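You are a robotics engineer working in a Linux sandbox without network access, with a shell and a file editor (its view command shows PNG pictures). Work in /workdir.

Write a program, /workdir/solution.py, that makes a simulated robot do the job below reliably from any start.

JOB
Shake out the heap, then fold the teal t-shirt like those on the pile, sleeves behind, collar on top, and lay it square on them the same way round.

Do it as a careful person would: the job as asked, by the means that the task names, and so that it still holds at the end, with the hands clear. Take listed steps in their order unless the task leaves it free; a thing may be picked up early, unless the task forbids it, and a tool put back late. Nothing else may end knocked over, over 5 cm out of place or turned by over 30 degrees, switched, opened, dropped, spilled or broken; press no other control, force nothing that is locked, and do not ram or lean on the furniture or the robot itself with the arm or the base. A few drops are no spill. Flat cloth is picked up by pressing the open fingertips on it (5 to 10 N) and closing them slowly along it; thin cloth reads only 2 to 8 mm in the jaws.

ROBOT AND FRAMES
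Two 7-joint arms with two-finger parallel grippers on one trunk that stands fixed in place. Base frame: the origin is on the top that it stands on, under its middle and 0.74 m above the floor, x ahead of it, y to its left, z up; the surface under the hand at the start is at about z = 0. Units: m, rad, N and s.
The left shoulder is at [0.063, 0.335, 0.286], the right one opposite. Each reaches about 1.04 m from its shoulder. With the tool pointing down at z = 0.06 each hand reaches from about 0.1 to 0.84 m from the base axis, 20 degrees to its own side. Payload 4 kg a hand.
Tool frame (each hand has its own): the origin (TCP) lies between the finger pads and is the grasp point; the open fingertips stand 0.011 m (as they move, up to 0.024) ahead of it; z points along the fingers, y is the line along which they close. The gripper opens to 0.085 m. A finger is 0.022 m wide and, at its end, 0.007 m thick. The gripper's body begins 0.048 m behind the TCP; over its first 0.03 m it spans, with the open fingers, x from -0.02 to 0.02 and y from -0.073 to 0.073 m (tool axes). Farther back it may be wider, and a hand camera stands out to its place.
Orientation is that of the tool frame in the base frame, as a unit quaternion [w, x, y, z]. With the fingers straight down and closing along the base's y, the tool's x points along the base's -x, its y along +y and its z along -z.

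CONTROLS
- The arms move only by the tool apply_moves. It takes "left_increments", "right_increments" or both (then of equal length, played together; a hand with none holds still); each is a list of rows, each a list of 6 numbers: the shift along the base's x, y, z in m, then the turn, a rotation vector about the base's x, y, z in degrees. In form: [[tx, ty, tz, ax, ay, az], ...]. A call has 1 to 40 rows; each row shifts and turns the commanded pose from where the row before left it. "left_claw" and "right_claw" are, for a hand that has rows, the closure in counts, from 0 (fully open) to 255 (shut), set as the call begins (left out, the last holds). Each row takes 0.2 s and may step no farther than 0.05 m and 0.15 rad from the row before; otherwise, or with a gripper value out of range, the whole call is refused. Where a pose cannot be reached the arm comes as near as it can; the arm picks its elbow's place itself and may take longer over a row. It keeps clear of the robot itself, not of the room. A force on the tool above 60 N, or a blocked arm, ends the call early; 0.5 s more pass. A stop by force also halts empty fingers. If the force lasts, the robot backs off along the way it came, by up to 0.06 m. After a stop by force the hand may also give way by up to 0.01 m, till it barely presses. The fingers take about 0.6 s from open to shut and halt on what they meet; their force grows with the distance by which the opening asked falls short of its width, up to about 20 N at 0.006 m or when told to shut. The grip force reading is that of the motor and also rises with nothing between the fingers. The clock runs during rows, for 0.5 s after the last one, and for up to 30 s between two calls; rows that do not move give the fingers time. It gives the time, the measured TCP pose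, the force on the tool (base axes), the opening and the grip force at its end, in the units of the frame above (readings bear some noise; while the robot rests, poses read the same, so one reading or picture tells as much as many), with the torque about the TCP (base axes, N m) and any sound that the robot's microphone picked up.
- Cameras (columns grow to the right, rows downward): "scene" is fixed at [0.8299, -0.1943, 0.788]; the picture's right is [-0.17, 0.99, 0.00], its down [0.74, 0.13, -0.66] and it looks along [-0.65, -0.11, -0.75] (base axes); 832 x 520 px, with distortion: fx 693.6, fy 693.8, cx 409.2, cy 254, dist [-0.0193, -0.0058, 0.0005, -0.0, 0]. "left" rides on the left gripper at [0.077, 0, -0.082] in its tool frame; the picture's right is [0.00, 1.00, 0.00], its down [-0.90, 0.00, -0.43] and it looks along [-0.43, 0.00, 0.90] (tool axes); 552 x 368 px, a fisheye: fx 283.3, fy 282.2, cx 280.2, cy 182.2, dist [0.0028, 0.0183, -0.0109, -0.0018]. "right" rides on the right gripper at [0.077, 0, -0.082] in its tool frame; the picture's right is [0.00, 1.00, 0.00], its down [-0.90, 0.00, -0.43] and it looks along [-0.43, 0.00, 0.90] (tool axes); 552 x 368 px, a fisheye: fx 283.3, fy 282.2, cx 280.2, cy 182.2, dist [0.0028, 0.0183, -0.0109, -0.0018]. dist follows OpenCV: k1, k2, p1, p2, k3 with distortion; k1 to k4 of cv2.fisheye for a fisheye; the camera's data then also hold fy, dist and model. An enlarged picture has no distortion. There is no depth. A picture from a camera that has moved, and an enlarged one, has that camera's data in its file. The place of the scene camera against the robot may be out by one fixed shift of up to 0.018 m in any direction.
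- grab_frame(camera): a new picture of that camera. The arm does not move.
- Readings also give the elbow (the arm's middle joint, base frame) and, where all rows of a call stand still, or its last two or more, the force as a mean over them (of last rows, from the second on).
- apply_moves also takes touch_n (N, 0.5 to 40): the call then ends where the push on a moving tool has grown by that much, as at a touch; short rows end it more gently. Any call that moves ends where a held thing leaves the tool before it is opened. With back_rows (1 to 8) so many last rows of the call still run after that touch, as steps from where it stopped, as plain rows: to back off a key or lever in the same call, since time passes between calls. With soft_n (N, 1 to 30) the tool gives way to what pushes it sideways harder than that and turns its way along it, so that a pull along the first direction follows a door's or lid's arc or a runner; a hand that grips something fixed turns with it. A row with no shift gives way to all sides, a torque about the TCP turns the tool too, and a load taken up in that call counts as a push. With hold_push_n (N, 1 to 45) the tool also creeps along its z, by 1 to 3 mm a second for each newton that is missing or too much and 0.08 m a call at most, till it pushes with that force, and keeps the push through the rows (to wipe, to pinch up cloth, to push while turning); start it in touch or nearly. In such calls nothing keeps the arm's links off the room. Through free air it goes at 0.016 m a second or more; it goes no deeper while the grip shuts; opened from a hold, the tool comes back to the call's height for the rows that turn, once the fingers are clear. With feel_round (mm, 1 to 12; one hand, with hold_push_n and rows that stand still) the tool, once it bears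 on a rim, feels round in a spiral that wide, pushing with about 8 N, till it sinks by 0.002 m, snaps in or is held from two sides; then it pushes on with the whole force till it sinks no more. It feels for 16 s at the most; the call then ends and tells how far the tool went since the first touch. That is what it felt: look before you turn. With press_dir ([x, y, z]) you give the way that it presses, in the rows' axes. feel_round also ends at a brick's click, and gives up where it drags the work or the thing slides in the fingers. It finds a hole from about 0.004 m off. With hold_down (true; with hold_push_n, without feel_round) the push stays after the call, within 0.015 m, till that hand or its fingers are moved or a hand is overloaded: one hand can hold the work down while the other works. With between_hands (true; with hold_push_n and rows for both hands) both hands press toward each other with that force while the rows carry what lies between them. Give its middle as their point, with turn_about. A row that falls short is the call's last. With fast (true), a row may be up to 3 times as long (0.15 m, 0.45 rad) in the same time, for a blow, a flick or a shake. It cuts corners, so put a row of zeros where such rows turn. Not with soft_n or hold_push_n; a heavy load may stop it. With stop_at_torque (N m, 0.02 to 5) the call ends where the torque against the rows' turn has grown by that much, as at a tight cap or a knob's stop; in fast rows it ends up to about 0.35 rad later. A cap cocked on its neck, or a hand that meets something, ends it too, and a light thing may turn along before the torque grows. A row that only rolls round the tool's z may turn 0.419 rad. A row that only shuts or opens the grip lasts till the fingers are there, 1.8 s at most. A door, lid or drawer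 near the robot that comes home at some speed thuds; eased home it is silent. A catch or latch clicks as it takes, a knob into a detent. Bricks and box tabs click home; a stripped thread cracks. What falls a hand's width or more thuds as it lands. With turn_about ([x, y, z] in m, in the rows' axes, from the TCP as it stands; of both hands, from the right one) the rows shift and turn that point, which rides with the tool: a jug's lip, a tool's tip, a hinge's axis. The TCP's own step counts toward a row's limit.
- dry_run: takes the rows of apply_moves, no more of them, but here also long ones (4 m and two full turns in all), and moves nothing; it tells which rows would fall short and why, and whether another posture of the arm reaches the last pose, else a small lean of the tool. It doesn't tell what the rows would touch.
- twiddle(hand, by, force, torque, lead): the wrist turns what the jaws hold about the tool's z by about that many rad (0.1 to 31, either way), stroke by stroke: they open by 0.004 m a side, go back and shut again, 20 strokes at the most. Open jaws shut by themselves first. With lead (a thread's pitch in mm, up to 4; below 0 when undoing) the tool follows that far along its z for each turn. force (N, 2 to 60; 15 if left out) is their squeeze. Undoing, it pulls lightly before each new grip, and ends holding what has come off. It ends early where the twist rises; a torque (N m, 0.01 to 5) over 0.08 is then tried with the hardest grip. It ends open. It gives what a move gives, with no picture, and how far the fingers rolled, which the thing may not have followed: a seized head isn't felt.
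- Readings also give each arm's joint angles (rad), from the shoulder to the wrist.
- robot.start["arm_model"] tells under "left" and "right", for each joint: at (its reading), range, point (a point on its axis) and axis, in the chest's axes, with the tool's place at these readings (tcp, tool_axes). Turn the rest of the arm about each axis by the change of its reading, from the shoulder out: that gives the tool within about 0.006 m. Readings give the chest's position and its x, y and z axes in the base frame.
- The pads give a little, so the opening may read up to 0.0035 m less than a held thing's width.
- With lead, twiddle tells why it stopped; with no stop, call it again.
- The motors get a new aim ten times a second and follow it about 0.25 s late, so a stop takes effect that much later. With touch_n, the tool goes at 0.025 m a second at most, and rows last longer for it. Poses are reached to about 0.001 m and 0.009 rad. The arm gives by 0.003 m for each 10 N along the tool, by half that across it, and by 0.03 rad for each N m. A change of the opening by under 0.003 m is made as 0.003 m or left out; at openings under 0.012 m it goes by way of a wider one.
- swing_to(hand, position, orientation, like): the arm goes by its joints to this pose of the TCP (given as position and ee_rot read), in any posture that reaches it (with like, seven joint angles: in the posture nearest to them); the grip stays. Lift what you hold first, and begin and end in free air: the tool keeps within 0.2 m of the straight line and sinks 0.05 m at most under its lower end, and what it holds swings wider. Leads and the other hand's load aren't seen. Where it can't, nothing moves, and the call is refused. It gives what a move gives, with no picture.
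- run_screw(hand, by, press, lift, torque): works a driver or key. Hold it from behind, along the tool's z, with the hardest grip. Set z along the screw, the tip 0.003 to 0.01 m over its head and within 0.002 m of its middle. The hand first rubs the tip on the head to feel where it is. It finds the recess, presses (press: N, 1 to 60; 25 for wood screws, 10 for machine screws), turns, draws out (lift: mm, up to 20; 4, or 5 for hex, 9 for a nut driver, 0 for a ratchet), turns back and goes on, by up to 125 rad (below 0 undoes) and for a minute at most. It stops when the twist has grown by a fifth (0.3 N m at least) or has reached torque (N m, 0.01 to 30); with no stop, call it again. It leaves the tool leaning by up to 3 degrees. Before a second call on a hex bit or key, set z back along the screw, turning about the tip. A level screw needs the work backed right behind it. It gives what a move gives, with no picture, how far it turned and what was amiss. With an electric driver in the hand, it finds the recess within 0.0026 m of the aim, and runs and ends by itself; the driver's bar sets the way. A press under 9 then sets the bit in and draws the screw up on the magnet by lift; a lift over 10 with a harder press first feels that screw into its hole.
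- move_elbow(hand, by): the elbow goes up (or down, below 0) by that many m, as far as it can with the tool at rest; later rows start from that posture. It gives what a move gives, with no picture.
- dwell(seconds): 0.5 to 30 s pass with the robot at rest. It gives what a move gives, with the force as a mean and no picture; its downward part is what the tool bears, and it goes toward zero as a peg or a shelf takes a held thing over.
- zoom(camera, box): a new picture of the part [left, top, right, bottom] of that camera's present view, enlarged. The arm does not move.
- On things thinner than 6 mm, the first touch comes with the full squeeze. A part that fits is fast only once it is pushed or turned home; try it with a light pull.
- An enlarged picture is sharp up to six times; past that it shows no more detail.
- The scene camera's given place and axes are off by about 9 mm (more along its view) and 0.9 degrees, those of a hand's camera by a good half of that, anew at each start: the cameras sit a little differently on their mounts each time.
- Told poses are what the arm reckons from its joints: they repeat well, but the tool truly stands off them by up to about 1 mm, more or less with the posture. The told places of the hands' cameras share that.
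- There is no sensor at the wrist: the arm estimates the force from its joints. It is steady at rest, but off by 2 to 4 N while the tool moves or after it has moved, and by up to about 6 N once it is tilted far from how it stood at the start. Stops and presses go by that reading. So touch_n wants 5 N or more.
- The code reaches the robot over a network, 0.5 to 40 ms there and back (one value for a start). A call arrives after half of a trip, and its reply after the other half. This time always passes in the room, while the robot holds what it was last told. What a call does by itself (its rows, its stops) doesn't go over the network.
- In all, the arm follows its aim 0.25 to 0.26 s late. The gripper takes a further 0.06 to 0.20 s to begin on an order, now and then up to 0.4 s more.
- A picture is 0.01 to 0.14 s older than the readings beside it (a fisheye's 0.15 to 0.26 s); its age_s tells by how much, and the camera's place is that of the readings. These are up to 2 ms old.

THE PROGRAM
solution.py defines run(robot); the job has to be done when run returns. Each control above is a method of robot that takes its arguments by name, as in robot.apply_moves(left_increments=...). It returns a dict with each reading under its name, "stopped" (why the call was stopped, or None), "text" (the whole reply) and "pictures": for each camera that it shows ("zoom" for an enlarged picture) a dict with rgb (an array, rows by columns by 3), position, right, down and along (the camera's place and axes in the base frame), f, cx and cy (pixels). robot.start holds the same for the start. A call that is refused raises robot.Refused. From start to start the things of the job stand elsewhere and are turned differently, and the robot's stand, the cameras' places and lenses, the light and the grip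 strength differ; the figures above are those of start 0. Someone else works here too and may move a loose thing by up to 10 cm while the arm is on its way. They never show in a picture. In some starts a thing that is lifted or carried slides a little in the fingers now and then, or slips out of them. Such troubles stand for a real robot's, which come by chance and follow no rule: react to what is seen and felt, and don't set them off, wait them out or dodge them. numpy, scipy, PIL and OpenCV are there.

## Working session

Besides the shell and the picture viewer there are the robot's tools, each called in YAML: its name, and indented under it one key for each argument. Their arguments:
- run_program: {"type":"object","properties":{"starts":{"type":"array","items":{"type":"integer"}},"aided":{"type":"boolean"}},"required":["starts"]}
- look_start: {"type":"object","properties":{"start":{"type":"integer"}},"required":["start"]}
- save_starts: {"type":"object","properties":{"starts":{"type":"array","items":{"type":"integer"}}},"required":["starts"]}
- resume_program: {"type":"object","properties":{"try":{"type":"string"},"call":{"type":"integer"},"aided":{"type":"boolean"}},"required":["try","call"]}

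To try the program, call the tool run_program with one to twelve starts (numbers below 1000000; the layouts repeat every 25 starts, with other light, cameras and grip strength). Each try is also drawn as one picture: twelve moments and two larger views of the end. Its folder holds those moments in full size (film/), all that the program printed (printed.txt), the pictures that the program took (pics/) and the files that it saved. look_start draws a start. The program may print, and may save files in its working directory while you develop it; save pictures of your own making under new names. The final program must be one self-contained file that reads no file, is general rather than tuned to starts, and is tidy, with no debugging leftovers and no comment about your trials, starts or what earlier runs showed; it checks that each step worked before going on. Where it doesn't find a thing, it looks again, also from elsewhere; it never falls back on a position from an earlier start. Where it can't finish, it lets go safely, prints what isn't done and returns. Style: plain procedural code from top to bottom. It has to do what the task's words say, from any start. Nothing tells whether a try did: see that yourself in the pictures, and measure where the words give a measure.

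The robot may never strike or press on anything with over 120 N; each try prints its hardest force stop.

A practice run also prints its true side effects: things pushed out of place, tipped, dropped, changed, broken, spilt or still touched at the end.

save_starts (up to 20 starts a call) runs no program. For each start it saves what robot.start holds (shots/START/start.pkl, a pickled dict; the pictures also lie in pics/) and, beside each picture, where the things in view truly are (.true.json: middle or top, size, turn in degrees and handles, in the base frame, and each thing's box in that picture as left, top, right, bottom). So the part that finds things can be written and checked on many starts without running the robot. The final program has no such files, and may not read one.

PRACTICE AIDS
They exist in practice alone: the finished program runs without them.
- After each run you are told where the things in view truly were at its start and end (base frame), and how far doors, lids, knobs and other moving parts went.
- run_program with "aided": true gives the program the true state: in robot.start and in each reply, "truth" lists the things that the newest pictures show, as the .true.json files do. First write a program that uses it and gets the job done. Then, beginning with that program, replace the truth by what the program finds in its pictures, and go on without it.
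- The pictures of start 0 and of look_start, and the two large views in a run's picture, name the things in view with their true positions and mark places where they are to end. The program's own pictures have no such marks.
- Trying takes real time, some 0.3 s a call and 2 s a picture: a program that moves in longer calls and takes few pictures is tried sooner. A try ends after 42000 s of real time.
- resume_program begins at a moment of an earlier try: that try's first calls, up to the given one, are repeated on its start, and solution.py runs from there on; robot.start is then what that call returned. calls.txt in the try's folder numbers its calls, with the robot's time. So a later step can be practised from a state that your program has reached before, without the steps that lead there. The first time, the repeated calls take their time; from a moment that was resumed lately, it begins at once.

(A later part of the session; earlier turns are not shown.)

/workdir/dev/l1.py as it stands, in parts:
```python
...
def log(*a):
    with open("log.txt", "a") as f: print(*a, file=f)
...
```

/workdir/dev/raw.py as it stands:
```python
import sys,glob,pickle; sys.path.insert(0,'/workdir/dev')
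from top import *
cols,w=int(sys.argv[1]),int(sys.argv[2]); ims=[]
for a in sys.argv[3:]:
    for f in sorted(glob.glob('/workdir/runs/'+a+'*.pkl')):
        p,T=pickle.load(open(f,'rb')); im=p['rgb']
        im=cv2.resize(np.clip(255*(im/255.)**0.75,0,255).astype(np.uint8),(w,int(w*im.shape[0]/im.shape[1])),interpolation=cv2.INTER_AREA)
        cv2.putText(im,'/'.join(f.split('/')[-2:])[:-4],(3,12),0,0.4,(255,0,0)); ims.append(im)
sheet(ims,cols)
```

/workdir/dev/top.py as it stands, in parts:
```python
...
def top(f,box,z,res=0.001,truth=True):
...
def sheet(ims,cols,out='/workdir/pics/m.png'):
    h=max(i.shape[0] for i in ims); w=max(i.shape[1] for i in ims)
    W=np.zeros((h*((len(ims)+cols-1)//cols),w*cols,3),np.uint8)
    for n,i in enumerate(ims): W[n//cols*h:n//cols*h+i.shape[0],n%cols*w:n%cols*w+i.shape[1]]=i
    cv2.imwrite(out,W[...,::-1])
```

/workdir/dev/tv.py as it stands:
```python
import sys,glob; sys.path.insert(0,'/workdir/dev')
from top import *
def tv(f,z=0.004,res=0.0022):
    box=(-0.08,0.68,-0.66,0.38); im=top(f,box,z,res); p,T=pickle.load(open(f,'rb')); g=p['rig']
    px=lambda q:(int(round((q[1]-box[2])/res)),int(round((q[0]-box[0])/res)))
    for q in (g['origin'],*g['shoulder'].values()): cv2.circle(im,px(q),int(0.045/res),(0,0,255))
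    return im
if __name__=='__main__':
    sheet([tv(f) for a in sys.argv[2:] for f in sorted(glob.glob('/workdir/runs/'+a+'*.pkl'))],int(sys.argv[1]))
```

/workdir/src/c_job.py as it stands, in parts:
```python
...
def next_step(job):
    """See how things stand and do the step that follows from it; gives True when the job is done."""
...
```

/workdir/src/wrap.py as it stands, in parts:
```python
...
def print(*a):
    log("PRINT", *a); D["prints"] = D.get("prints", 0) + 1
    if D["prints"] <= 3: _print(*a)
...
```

View /workdir/pics/m1.png

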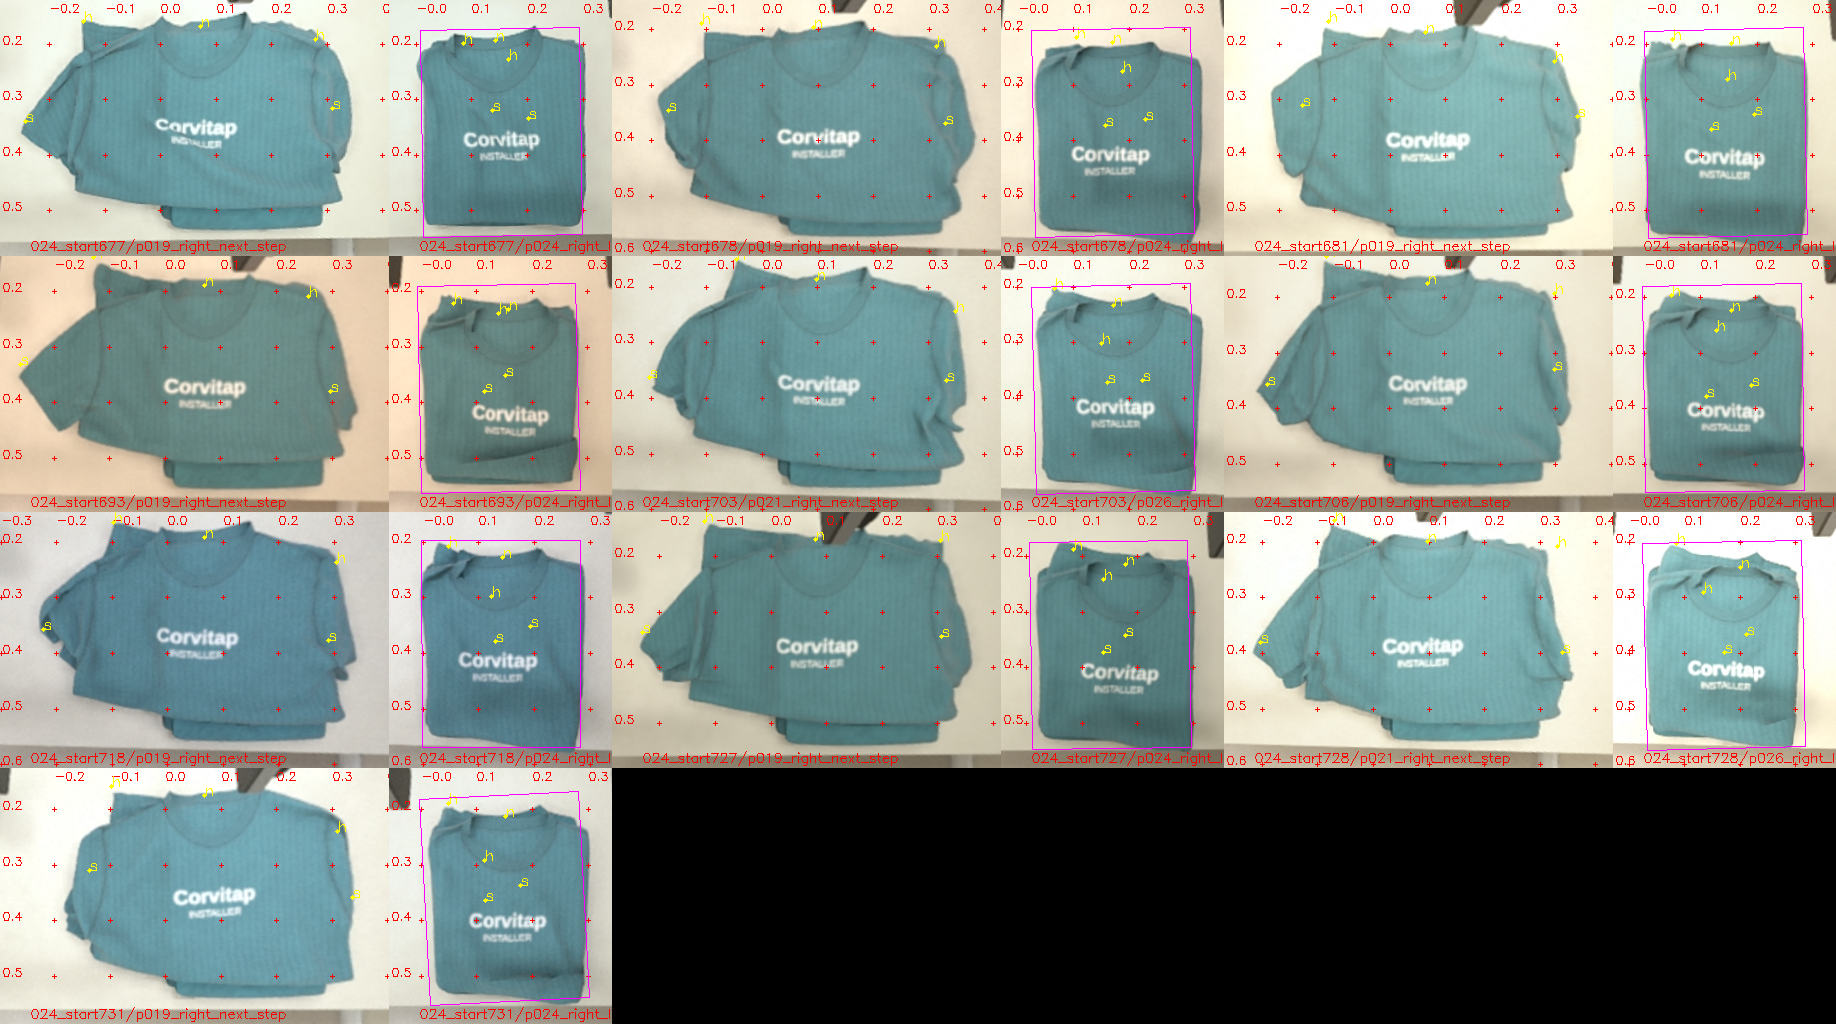

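View /workdir/pics/m.png

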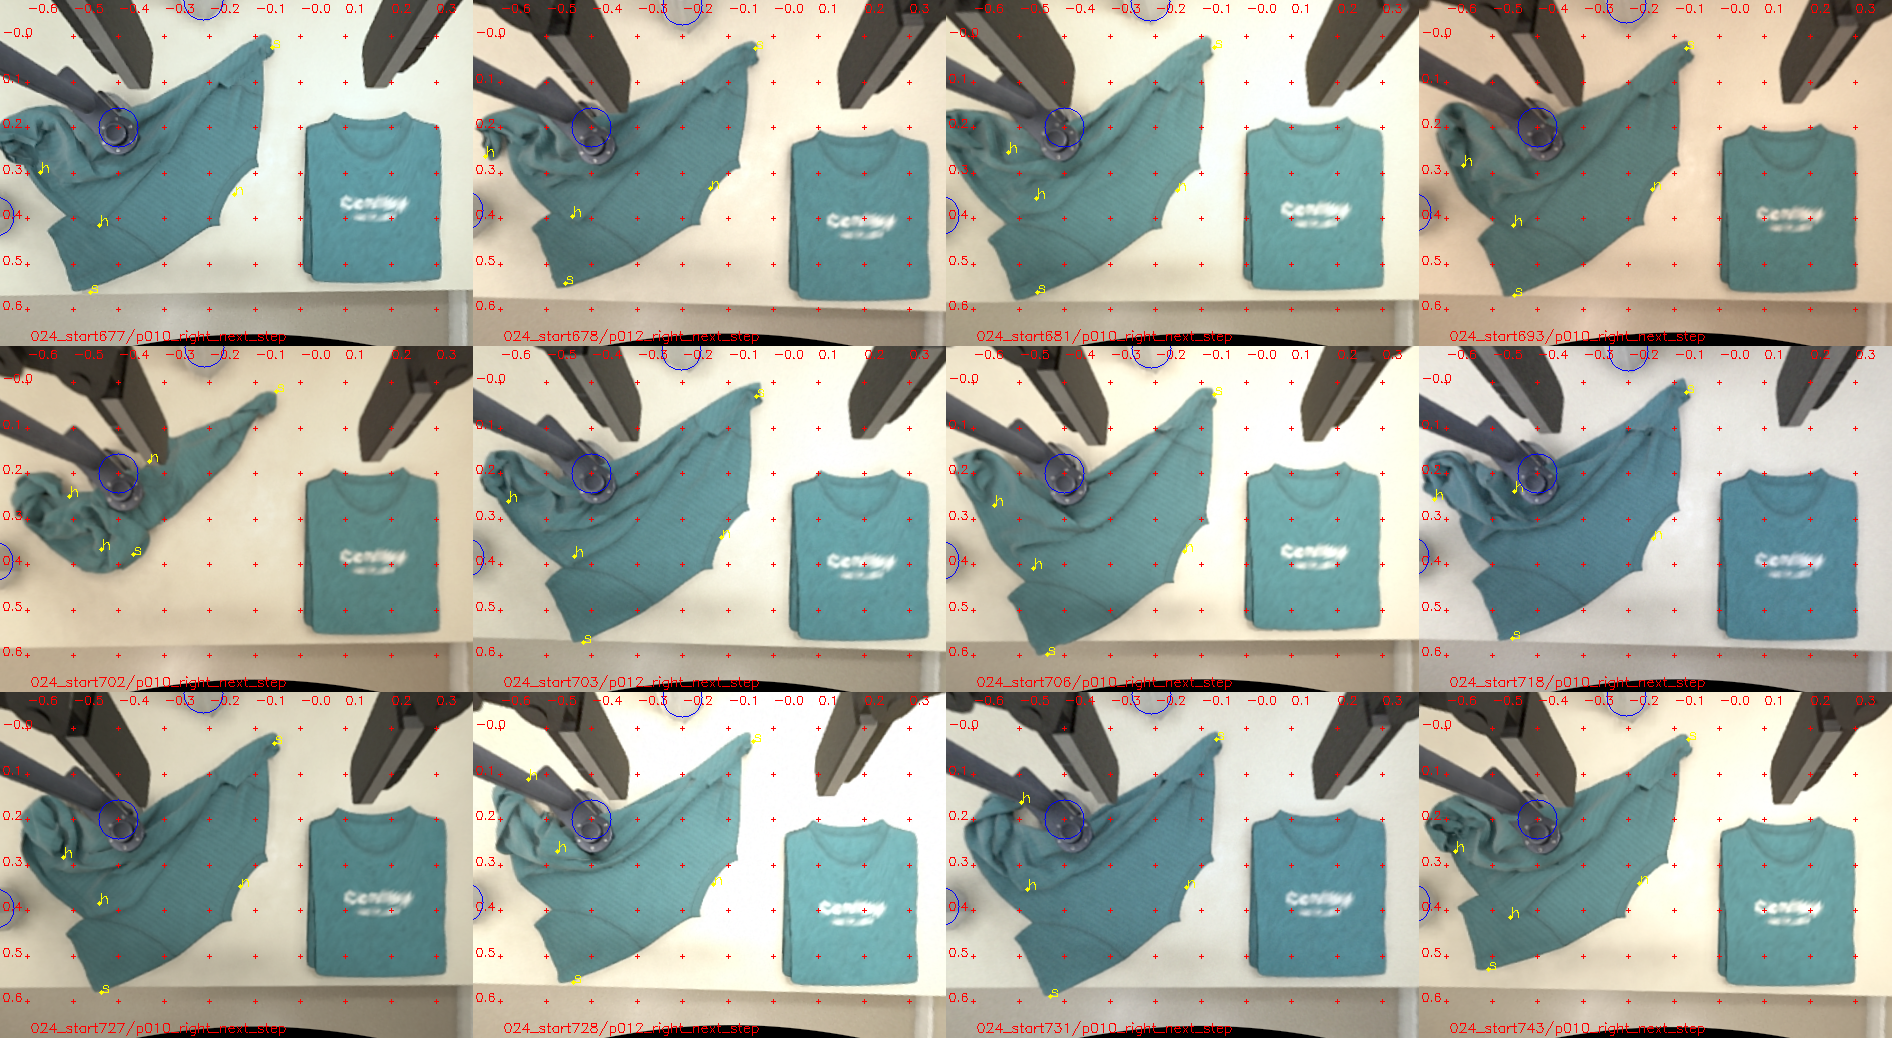

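```bash
cd /workdir && python3 dev/raw.py 4 470 "024_start677/p*fold_onto" "024_start678/p*fold_onto" "024_start718/p*fold_onto"  "016_start341/p*fold_onto"
```

```text
(no output)
```

View /workdir/pics/m.png

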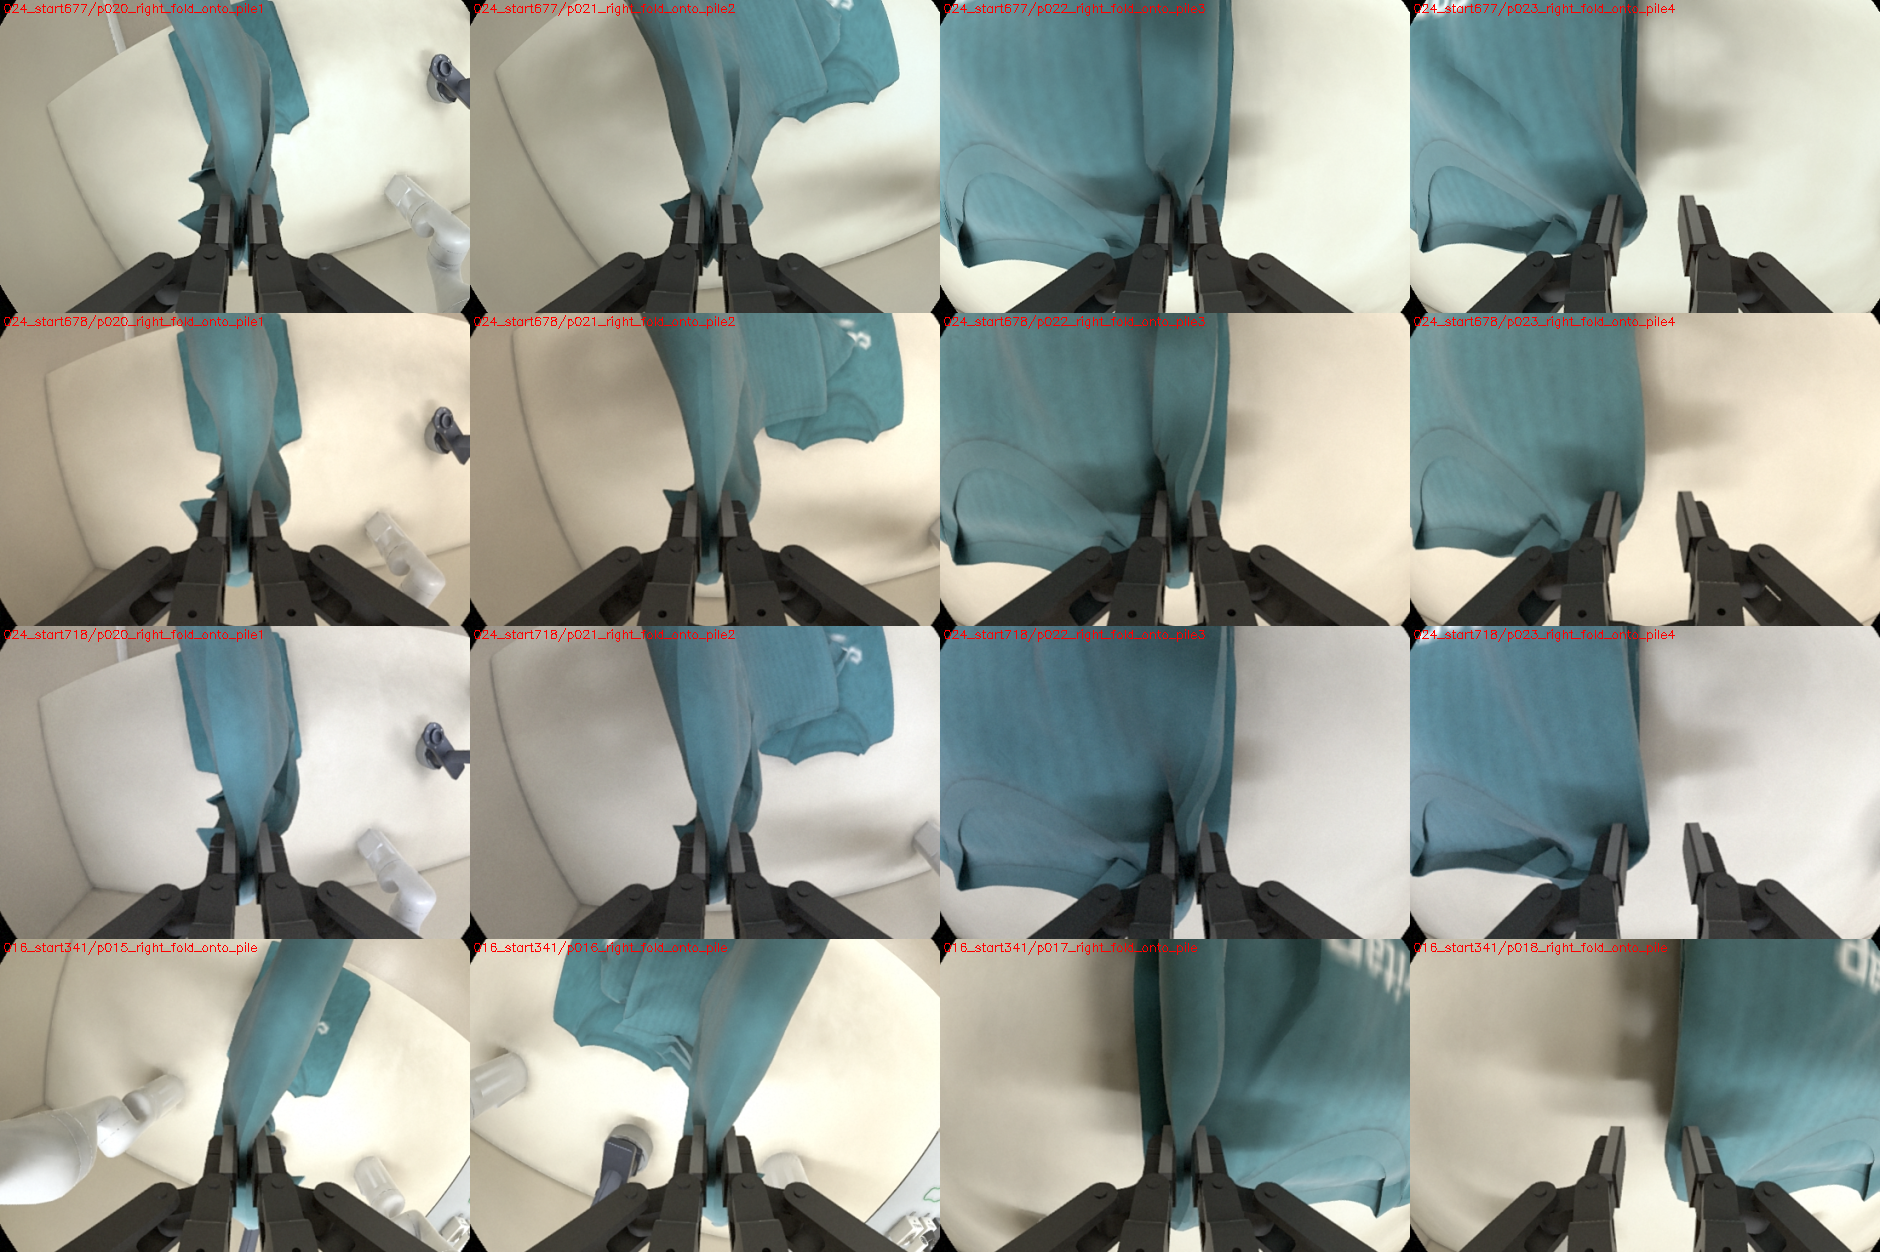

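```bash
cd /workdir && python3 - <<'E'
import sys,glob; sys.path.insert(0,'/workdir/dev')
from top import *
ims=[]
for d in sorted(glob.glob('/workdir/runs/02[34]_*')):
    f=sorted(glob.glob(d+'/p*left_shake_out.pkl'))
    for x in f: ims.append(top(x,(0.15,0.62,-0.36,0.1),0.008,0.0018))
    print(d[-12:],[l.strip()[3:60] for l in open(d+'/log.txt') if '-> grip_on_tip' in l or '-> take_lowest' in l])
sheet(ims,7)
E
```

```text
023_start602 ['grip_on_tip [0.2461, -0.2341, 130]', 'grip_on_tip [0.3663, -0.1817, 130]', 'take_lowest_corner 0.641']
023_start603 ['grip_on_tip [0.2578, -0.2368, 130]', 'grip_on_tip [0.3794, -0.1454, 130]', 'take_lowest_corner 0.653']
023_start606 ['grip_on_tip [0.2518, -0.2386, 130]', 'grip_on_tip [0.4152, -0.1763, 150]', 'take_lowest_corner 0.6862']
023_start618 ['grip_on_tip [0.2555, -0.2348, 130]', 'grip_on_tip [0.3963, -0.1563, 160]', 'take_lowest_corner 0.6629']
023_start627 ['grip_on_tip [0.2453, -0.2373, 130]', 'grip_on_tip [0.3895, -0.1932, 130]', 'take_lowest_corner 0.6644']
023_start628 ['grip_on_tip [0.253, -0.2394, 130]', 'grip_on_tip [0.4084, -0.1542, 150]', 'take_lowest_corner 0.6851']
023_start631 ['grip_on_tip [0.2499, -0.2346, 130]', 'grip_on_tip [0.4326, -0.1545, 170]', 'take_lowest_corner 0.6984']
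023_start643 ['grip_on_tip [0.2511, -0.2376, 130]', 'grip_on_tip [0.3885, -0.1773, 150]', 'take_lowest_corner 0.6577']
023_start652 ['grip_on_tip [0.2501, -0.2358, 130]', 'grip_on_tip [0.4151, -0.1765, 160]', 'take_lowest_corner 0.6887']
023_start653 ['grip_on_tip [0.2565, -0.2387, 130]', 'grip_on_tip [0.4687, -0.1412, 70]', 'take_lowest_corner 0.5867']
023_start656 ['grip_on_tip [0.2477, -0.2353, 130]', 'grip_on_tip [0.3848, -0.1915, 130]', 'take_lowest_corner 0.6559']
023_start668 ['grip_on_tip [0.2523, -0.2365, 130]', 'grip_on_tip [0.4157, -0.0931, 160]', 'take_lowest_corner 0.6694']
024_start677 ['grip_on_tip [0.246, -0.2361, 130]', 'grip_on_tip [0.3824, -0.1862, 140]', 'take_lowest_corner 0.6564']
024_start678 ['grip_on_tip [0.2546, -0.2362, 130]', 'grip_on_tip [0.3849, -0.166, 140]', 'take_lowest_corner 0.6643']
024_start681 ['grip_on_tip [0.246, -0.2381, 130]', 'grip_on_tip [0.4108, -0.1555, 150]', 'take_lowest_corner 0.6763']
024_start693 ['grip_on_tip [0.2551, -0.2351, 130]', 'grip_on_tip [0.3919, -0.1726, 140]', 'take_lowest_corner 0.6598']
024_start702 ['grip_on_tip [0.2527, -0.2322, 130]', 'grip_on_tip [0.3977, -0.1715, 130]', 'take_lowest_corner 0.669']
024_start703 ['grip_on_tip [0.253, -0.2376, 130]', 'grip_on_tip [0.4215, -0.1501, 150]', 'take_lowest_corner 0.6965']
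024_start706 ['grip_on_tip [0.2526, -0.2321, 130]', 'grip_on_tip [0.4032, -0.1449, 150]', 'take_lowest_corner 0.6676']
024_start718 ['grip_on_tip [0.2533, -0.2373, 130]', 'grip_on_tip [0.3625, -0.1871, 130]', 'take_lowest_corner 0.6316']
024_start727 ['grip_on_tip [0.2488, -0.2299, 130]', 'grip_on_tip [0.3843, -0.1764, 140]', 'take_lowest_corner 0.6587']
024_start728 ['grip_on_tip [0.2569, -0.2339, 130]', 'grip_on_tip [0.3722, -0.1694, 120]', 'take_lowest_corner 0.6519']
024_start731 ['grip_on_tip [0.2511, -0.2333, 130]', 'grip_on_tip [0.3774, -0.1832, 120]', 'take_lowest_corner 0.6468']
024_start743 ['grip_on_tip [0.2551, -0.2353, 130]', 'grip_on_tip [0.3944, -0.1585, 150]', 'take_lowest_corner 0.661', 'grip_on_tip [0.3906, -0.0748, 130]', 'take_lowest_corner 0.6376']
```

View /workdir/pics/m.png

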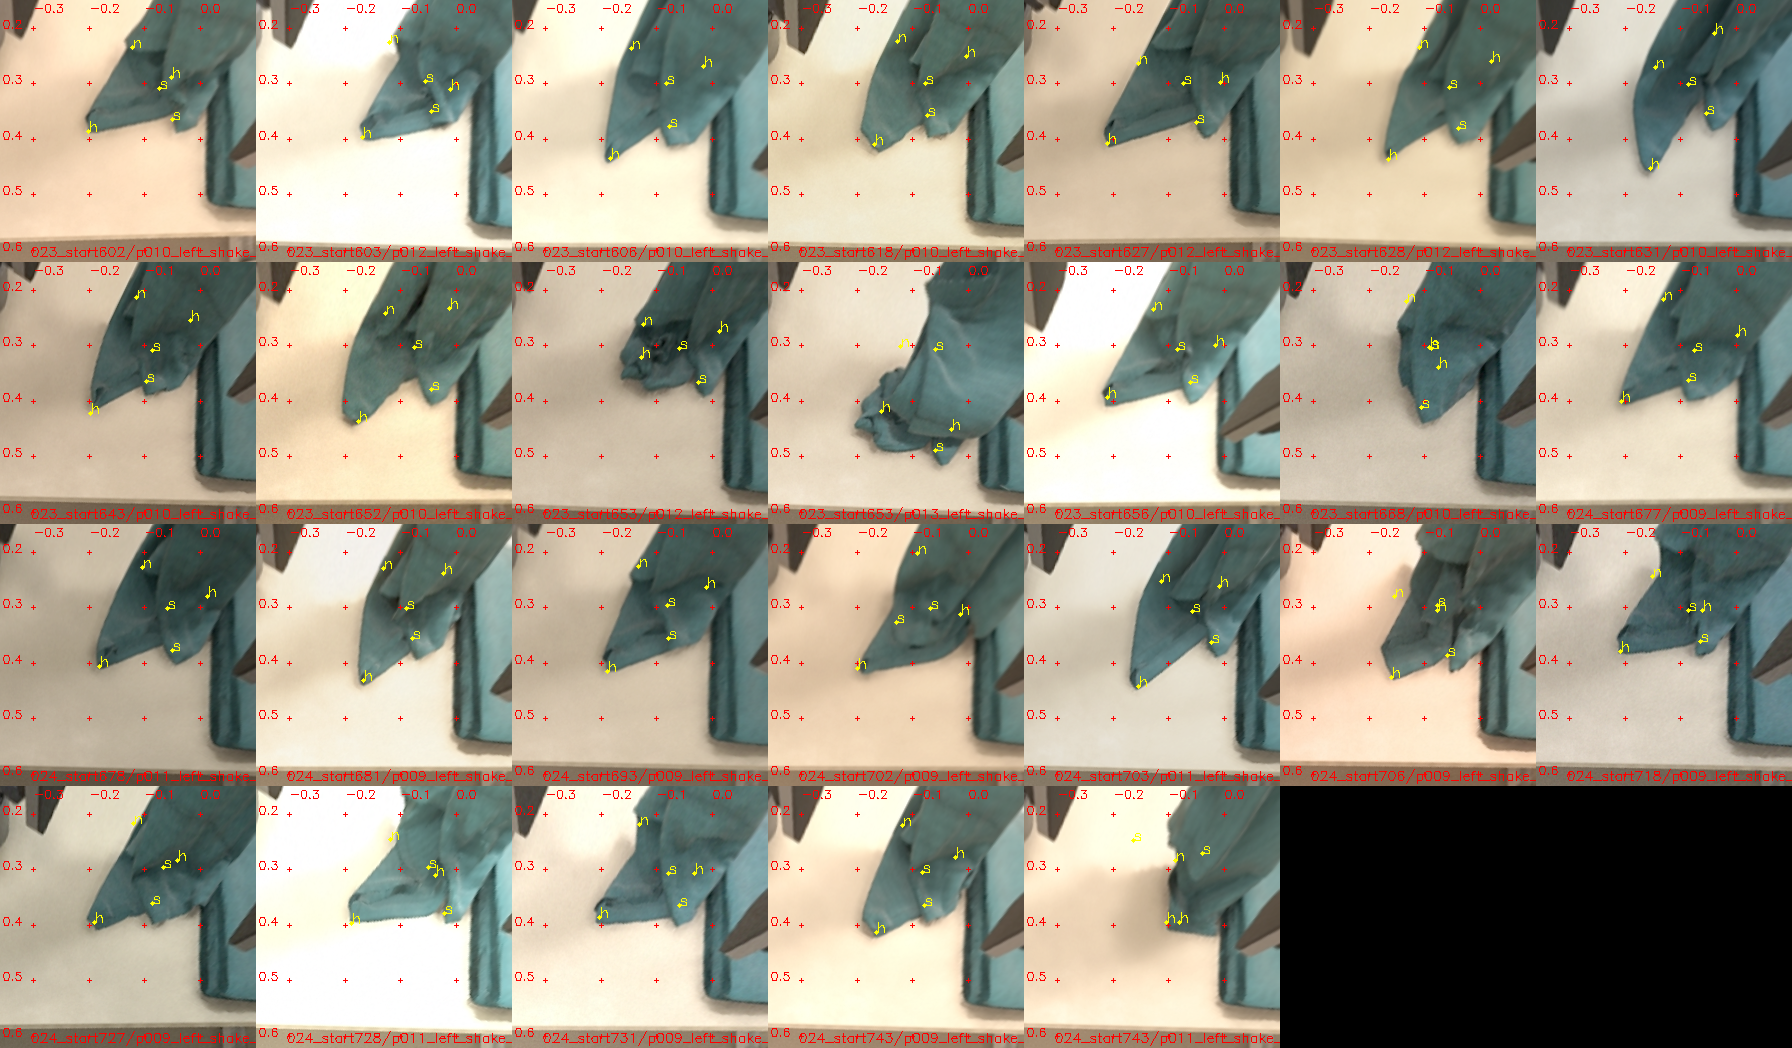

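```bash
cd /workdir && sed -n '/> find_shoulders {/,$p' runs/024_start743/log.txt | grep -v "^   p" | sed -E 's/\[[0-9]+s //; s/q\[[^]]*\]//g; s/ +/ /g' | cut -c1-170 | head -36; python3 - <<'E'
import sys,glob; sys.path.insert(0,'/workdir/dev')
from tv import *
sheet([tv(f) for f in sorted(glob.glob('/workdir/runs/024_start743/p*next_step.pkl'))],4)
E
```

```text
 -> find_shoulders {'left': [0.4718, -0.3458, -65.7476], 'right': [0.1455, -0.0992, -6.8943]}
t=127.2 c66] pinch<fold_in_half | l [ 0.471 -0.347 0.153] F[-2 1 1] g40.0/0 | r [ 0.145 -0.099 0.154] F[0 0 0] g39.7/0 
t=130.0 c67] swing_to swing<swing_to_point | l [ 0.472 -0.347 0.154] F[-2 1 1] g40.0/0 | r [ 0.145 -0.1 0.154] F[-1 -1 -2] g40.0/0 
t=131.2 c68] pinch<fold_in_half | l [ 0.472 -0.347 0.036] F[-1 1 3] g40.0/0 | r [ 0.147 -0.099 0.036] F[-1 0 -2] g40.0/0 
t=132.2 c69] pinch<fold_in_half | l [ 0.472 -0.346 0.024] F[ 1 1 11] g40.9/2 | r [ 0.147 -0.1 0.024] F[ 3 0 11] g41.2/2 
t=133.4 c70] pinch<fold_in_half | l [ 0.471 -0.346 0.025] F[ 2 0 10] g27.5/2 | r [ 0.147 -0.1 0.026] F[ 4 1 11] g25.5/2 
t=134.5 c71] pinch<fold_in_half | l [ 0.47 -0.346 0.026] F[ 3 -1 11] g14.5/2 | r [ 0.148 -0.101 0.026] F[ 2 1 10] g14.5/2 
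t=140.0 c72] pinch<fold_in_half | l [ 0.472 -0.346 0.026] F[ 2 -2 9] g5.5/2 | r [ 0.148 -0.1 0.027] F[ 2 2 10] g6.1/3 
t=140.7 c73] set_jaws<pinch | l [ 0.472 -0.346 0.026] F[ 2 -2 9] g5.5/3 | r [ 0.148 -0.1 0.027] F[2 2 9] g6.1/3 
t=142.0 c74] fold_in_half<next_step | l [ 0.473 -0.307 0.124] F[1 1 0] g2.3/23 | r [ 0.148 -0.059 0.124] F[ 1 1 -3] g0.0/15 
 !! stopped stopped in row 3 (right hand): the held thing left the tool; the commanded pose is now the measured one
PRINT A step failed: stopped in row 3 (right hand): the held thing left the tool; the commanded pose is now the measured one
t=148.6 c75] lay_down<next_step | l [ 0.44 -0.1 0.044] F[1 0 3] g2.3/23 | r [0.212 0.194 0.324] F[ 0 2 -2] g0.0/15 
t=149.7 c76] set_jaws<let_go | l [ 0.441 -0.101 0.044] F[0 0 1] g40.3/0 | r [0.212 0.194 0.323] F[ 0 2 -2] g0.0/15 
t=151.5 c77] let_go<lay_down | l [ 0.44 -0.1 0.174] F[1 1 2] g40.3/0 | r [0.212 0.194 0.324] F[ 0 2 -2] g0.0/15 
t=153.6 c78] pick_up<next_step | l [ 0.68 -0.439 0.323] F[ 0 0 -1] g40.3/0 | r [ 0.44 -0.1 0.274] F[ 1 -1 0] g0.0/15 
t=154.5 c79] pinch<pick_up | l [ 0.68 -0.438 0.323] F[0 0 0] g40.3/0 | r [ 0.44 -0.1 0.156] F[ 0 0 -2] g75.7/0 
t=156.8 c80] swing_to swing<swing_to_point | l [ 0.68 -0.438 0.323] F[ 0 0 -1] g40.3/0 | r [ 0.44 -0.099 0.156] F[ 1 0 -2] g75.7/0 
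t=157.9 c81] pinch<pick_up | l [ 0.68 -0.438 0.323] F[ 0 0 -1] g40.3/0 | r [ 0.44 -0.101 0.037] F[1 1 0] g75.7/0 
t=159.0 c82] pinch<pick_up | l [ 0.68 -0.438 0.323] F[ 0 0 -1] g40.3/0 | r [ 0.443 -0.1 0.02 ] F[-1 -1 5] g77.1/2 
t=160.2 c83] pinch<pick_up | l [ 0.68 -0.438 0.323] F[ 0 0 -1] g40.3/0 | r [ 0.443 -0.1 0.024] F[-2 -1 7] g60.9/2 
t=161.4 c84] pinch<pick_up | l [ 0.68 -0.438 0.323] F[ 0 0 -1] g40.3/0 | r [ 0.444 -0.1 0.028] F[-1 1 6] g45.5/3 
t=162.7 c85] pinch<pick_up | l [ 0.68 -0.438 0.323] F[1 0 0] g40.3/0 | r [ 0.443 -0.1 0.03 ] F[-1 0 7] g30.7/3 
t=163.9 c86] pinch<pick_up | l [ 0.68 -0.438 0.323] F[ 0 0 -1] g40.3/0 | r [ 0.443 -0.099 0.031] F[-1 2 7] g15.1/6 
t=165.0 c87] pinch<pick_up | l [ 0.68 -0.438 0.323] F[ 0 0 -1] g40.3/0 | r [ 0.442 -0.1 0.031] F[-1 0 8] g8.4/23 
t=165.7 c88] set_jaws<pinch | l [ 0.68 -0.438 0.323] F[ 0 0 -1] g40.3/0 | r [ 0.442 -0.1 0.031] F[-1 0 8] g8.4/23 
t=169.9 c89] shake<shake_out | l [ 0.68 -0.438 0.324] F[ 0 0 -1] g40.3/0 | r [ 0.417 -0.076 0.886] F[-2 0 -4] g7.2/20 
t=177.2 c90] shake<shake_out | l [ 0.68 -0.438 0.324] F[ 0 0 -1] g40.3/0 | r [ 0.418 -0.076 0.885] F[ 0 -1 -3] g7.2/20 
t=179.2 c91] take_lowest_corner<shake_out | l [ 0.68 -0.438 0.324] F[ 0 0 -1] g40.3/0 | r [ 0.658 -0.142 0.802] F[-1 -1 -3] g7.2/20 
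t=183.1 c92] take_lowest_corner<shake_out | l [ 0.626 -0.304 0.303] F[0 1 1] g85.3/0 | r [ 0.28 -0.075 0.622] F[-1 -2 -4] g7.2/20 
t=184.1 c93] dwell take_lowest_corner<shake_out | l [ 0.626 -0.304 0.303] F[0 2 1] g85.3/0 | r [ 0.281 -0.076 0.623] F[ 1 -1 -5] g7.2/20 
 -> grip_on_tip [0.3906, -0.0748, 130]
t=185.8 c95] pinch<take_lowest_corner | l [ 0.391 -0.075 0.155] F[-1 2 2] g65.3/0 | r [ 0.281 -0.075 0.623] F[ 1 -1 -4] g7.2/21 
t=186.9 c96] pinch<take_lowest_corner | l [ 0.391 -0.075 0.037] F[0 1 2] g65.3/0 | r [ 0.281 -0.075 0.623] F[ 1 0 -5] g7.2/20 
t=188.0 c97] pinch<take_lowest_corner | l [ 0.391 -0.073 0.021] F[0 1 7] g66.4/2 | r [ 0.281 -0.076 0.623] F[ 1 0 -4] g7.2/21 
t=189.2 c98] pinch<take_lowest_corner | l [ 0.391 -0.073 0.025] F[1 0 6] g49.6/2 | r [ 0.281 -0.075 0.623] F[ 1 0 -4] g7.2/20 
```

View /workdir/pics/m.png

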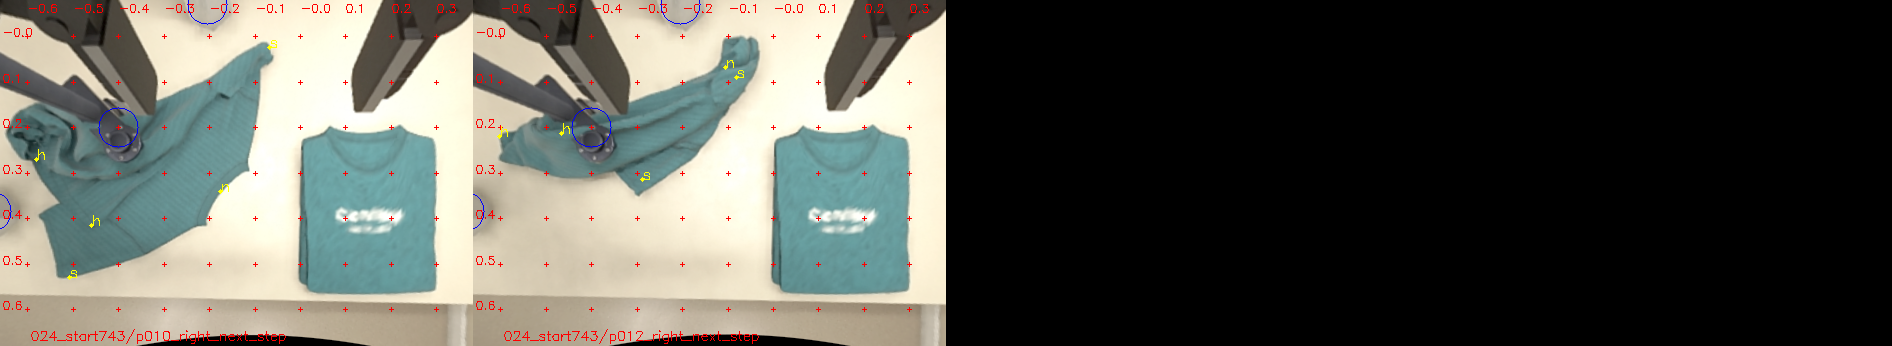

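```bash
cd /workdir && for d in runs/01[3-8]_*; do s=${d##*start}; l=$((s%25)); case $l in 2|3|6|18) continue;; esac; r=$(grep -m1 -E "> find_shoulders" $d/log.txt | cut -c21-24); echo -n "${d:5:3}_$s:$r  "; done; echo; python3 dev/seq.py 2>&1 | head -3; cat dev/seq.py
```

```text
013_107:None  013_108:None  013_112:None  013_135:None  013_138:None  013_141:None  013_165:None  013_171:None  014_107:{'le  014_112:{'le  014_135:{'le  014_141:{'le  014_165:{'le  014_171:{'le  015_200:{'le  015_204:{'le  015_211:{'le  015_229:{'le  015_233:{'le  015_238:{'le  015_255:{'le  015_262:{'le  015_270:{'le  015_276:{'le  015_285:{'le  015_297:{'le  016_307:{'le  016_309:{'le  016_314:{'le  016_340:{'le  016_341:{'le  016_342:{'le  016_369:{'le  016_371:{'le  016_373:  016_383:{'le  016_386:{'le  016_399:{'le  017_400:{'le  017_401:{'le  017_405:{'le  017_410:{'le  017_412:{'le  017_423:{'le  017_429:{'le  017_458:{'le  017_488:{'le  017_516:{'le  017_544:{'le  017_570:{'le  018_609:{'ri  018_613:{'ri  
Traceback (most recent call last):
  File "/workdir/dev/seq.py", line 3, in <module>
    rows=[];N=int(sys.argv[1])
import sys,glob; sys.path.insert(0,'/workdir/dev')
from top import *
rows=[];N=int(sys.argv[1])
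for a in sys.argv[2:]:
    fs=sorted(glob.glob('/workdir/runs/'+a+'/p*_next_step.pkl'))[:N]
    ims=[top(f,(-0.02,0.62,-0.86,0.04),0.004,0.003) for f in fs]
    ims+=[np.zeros_like(ims[0])]*(N-len(ims))
    rows.append(np.hstack(ims))
sheet(rows,1)
```

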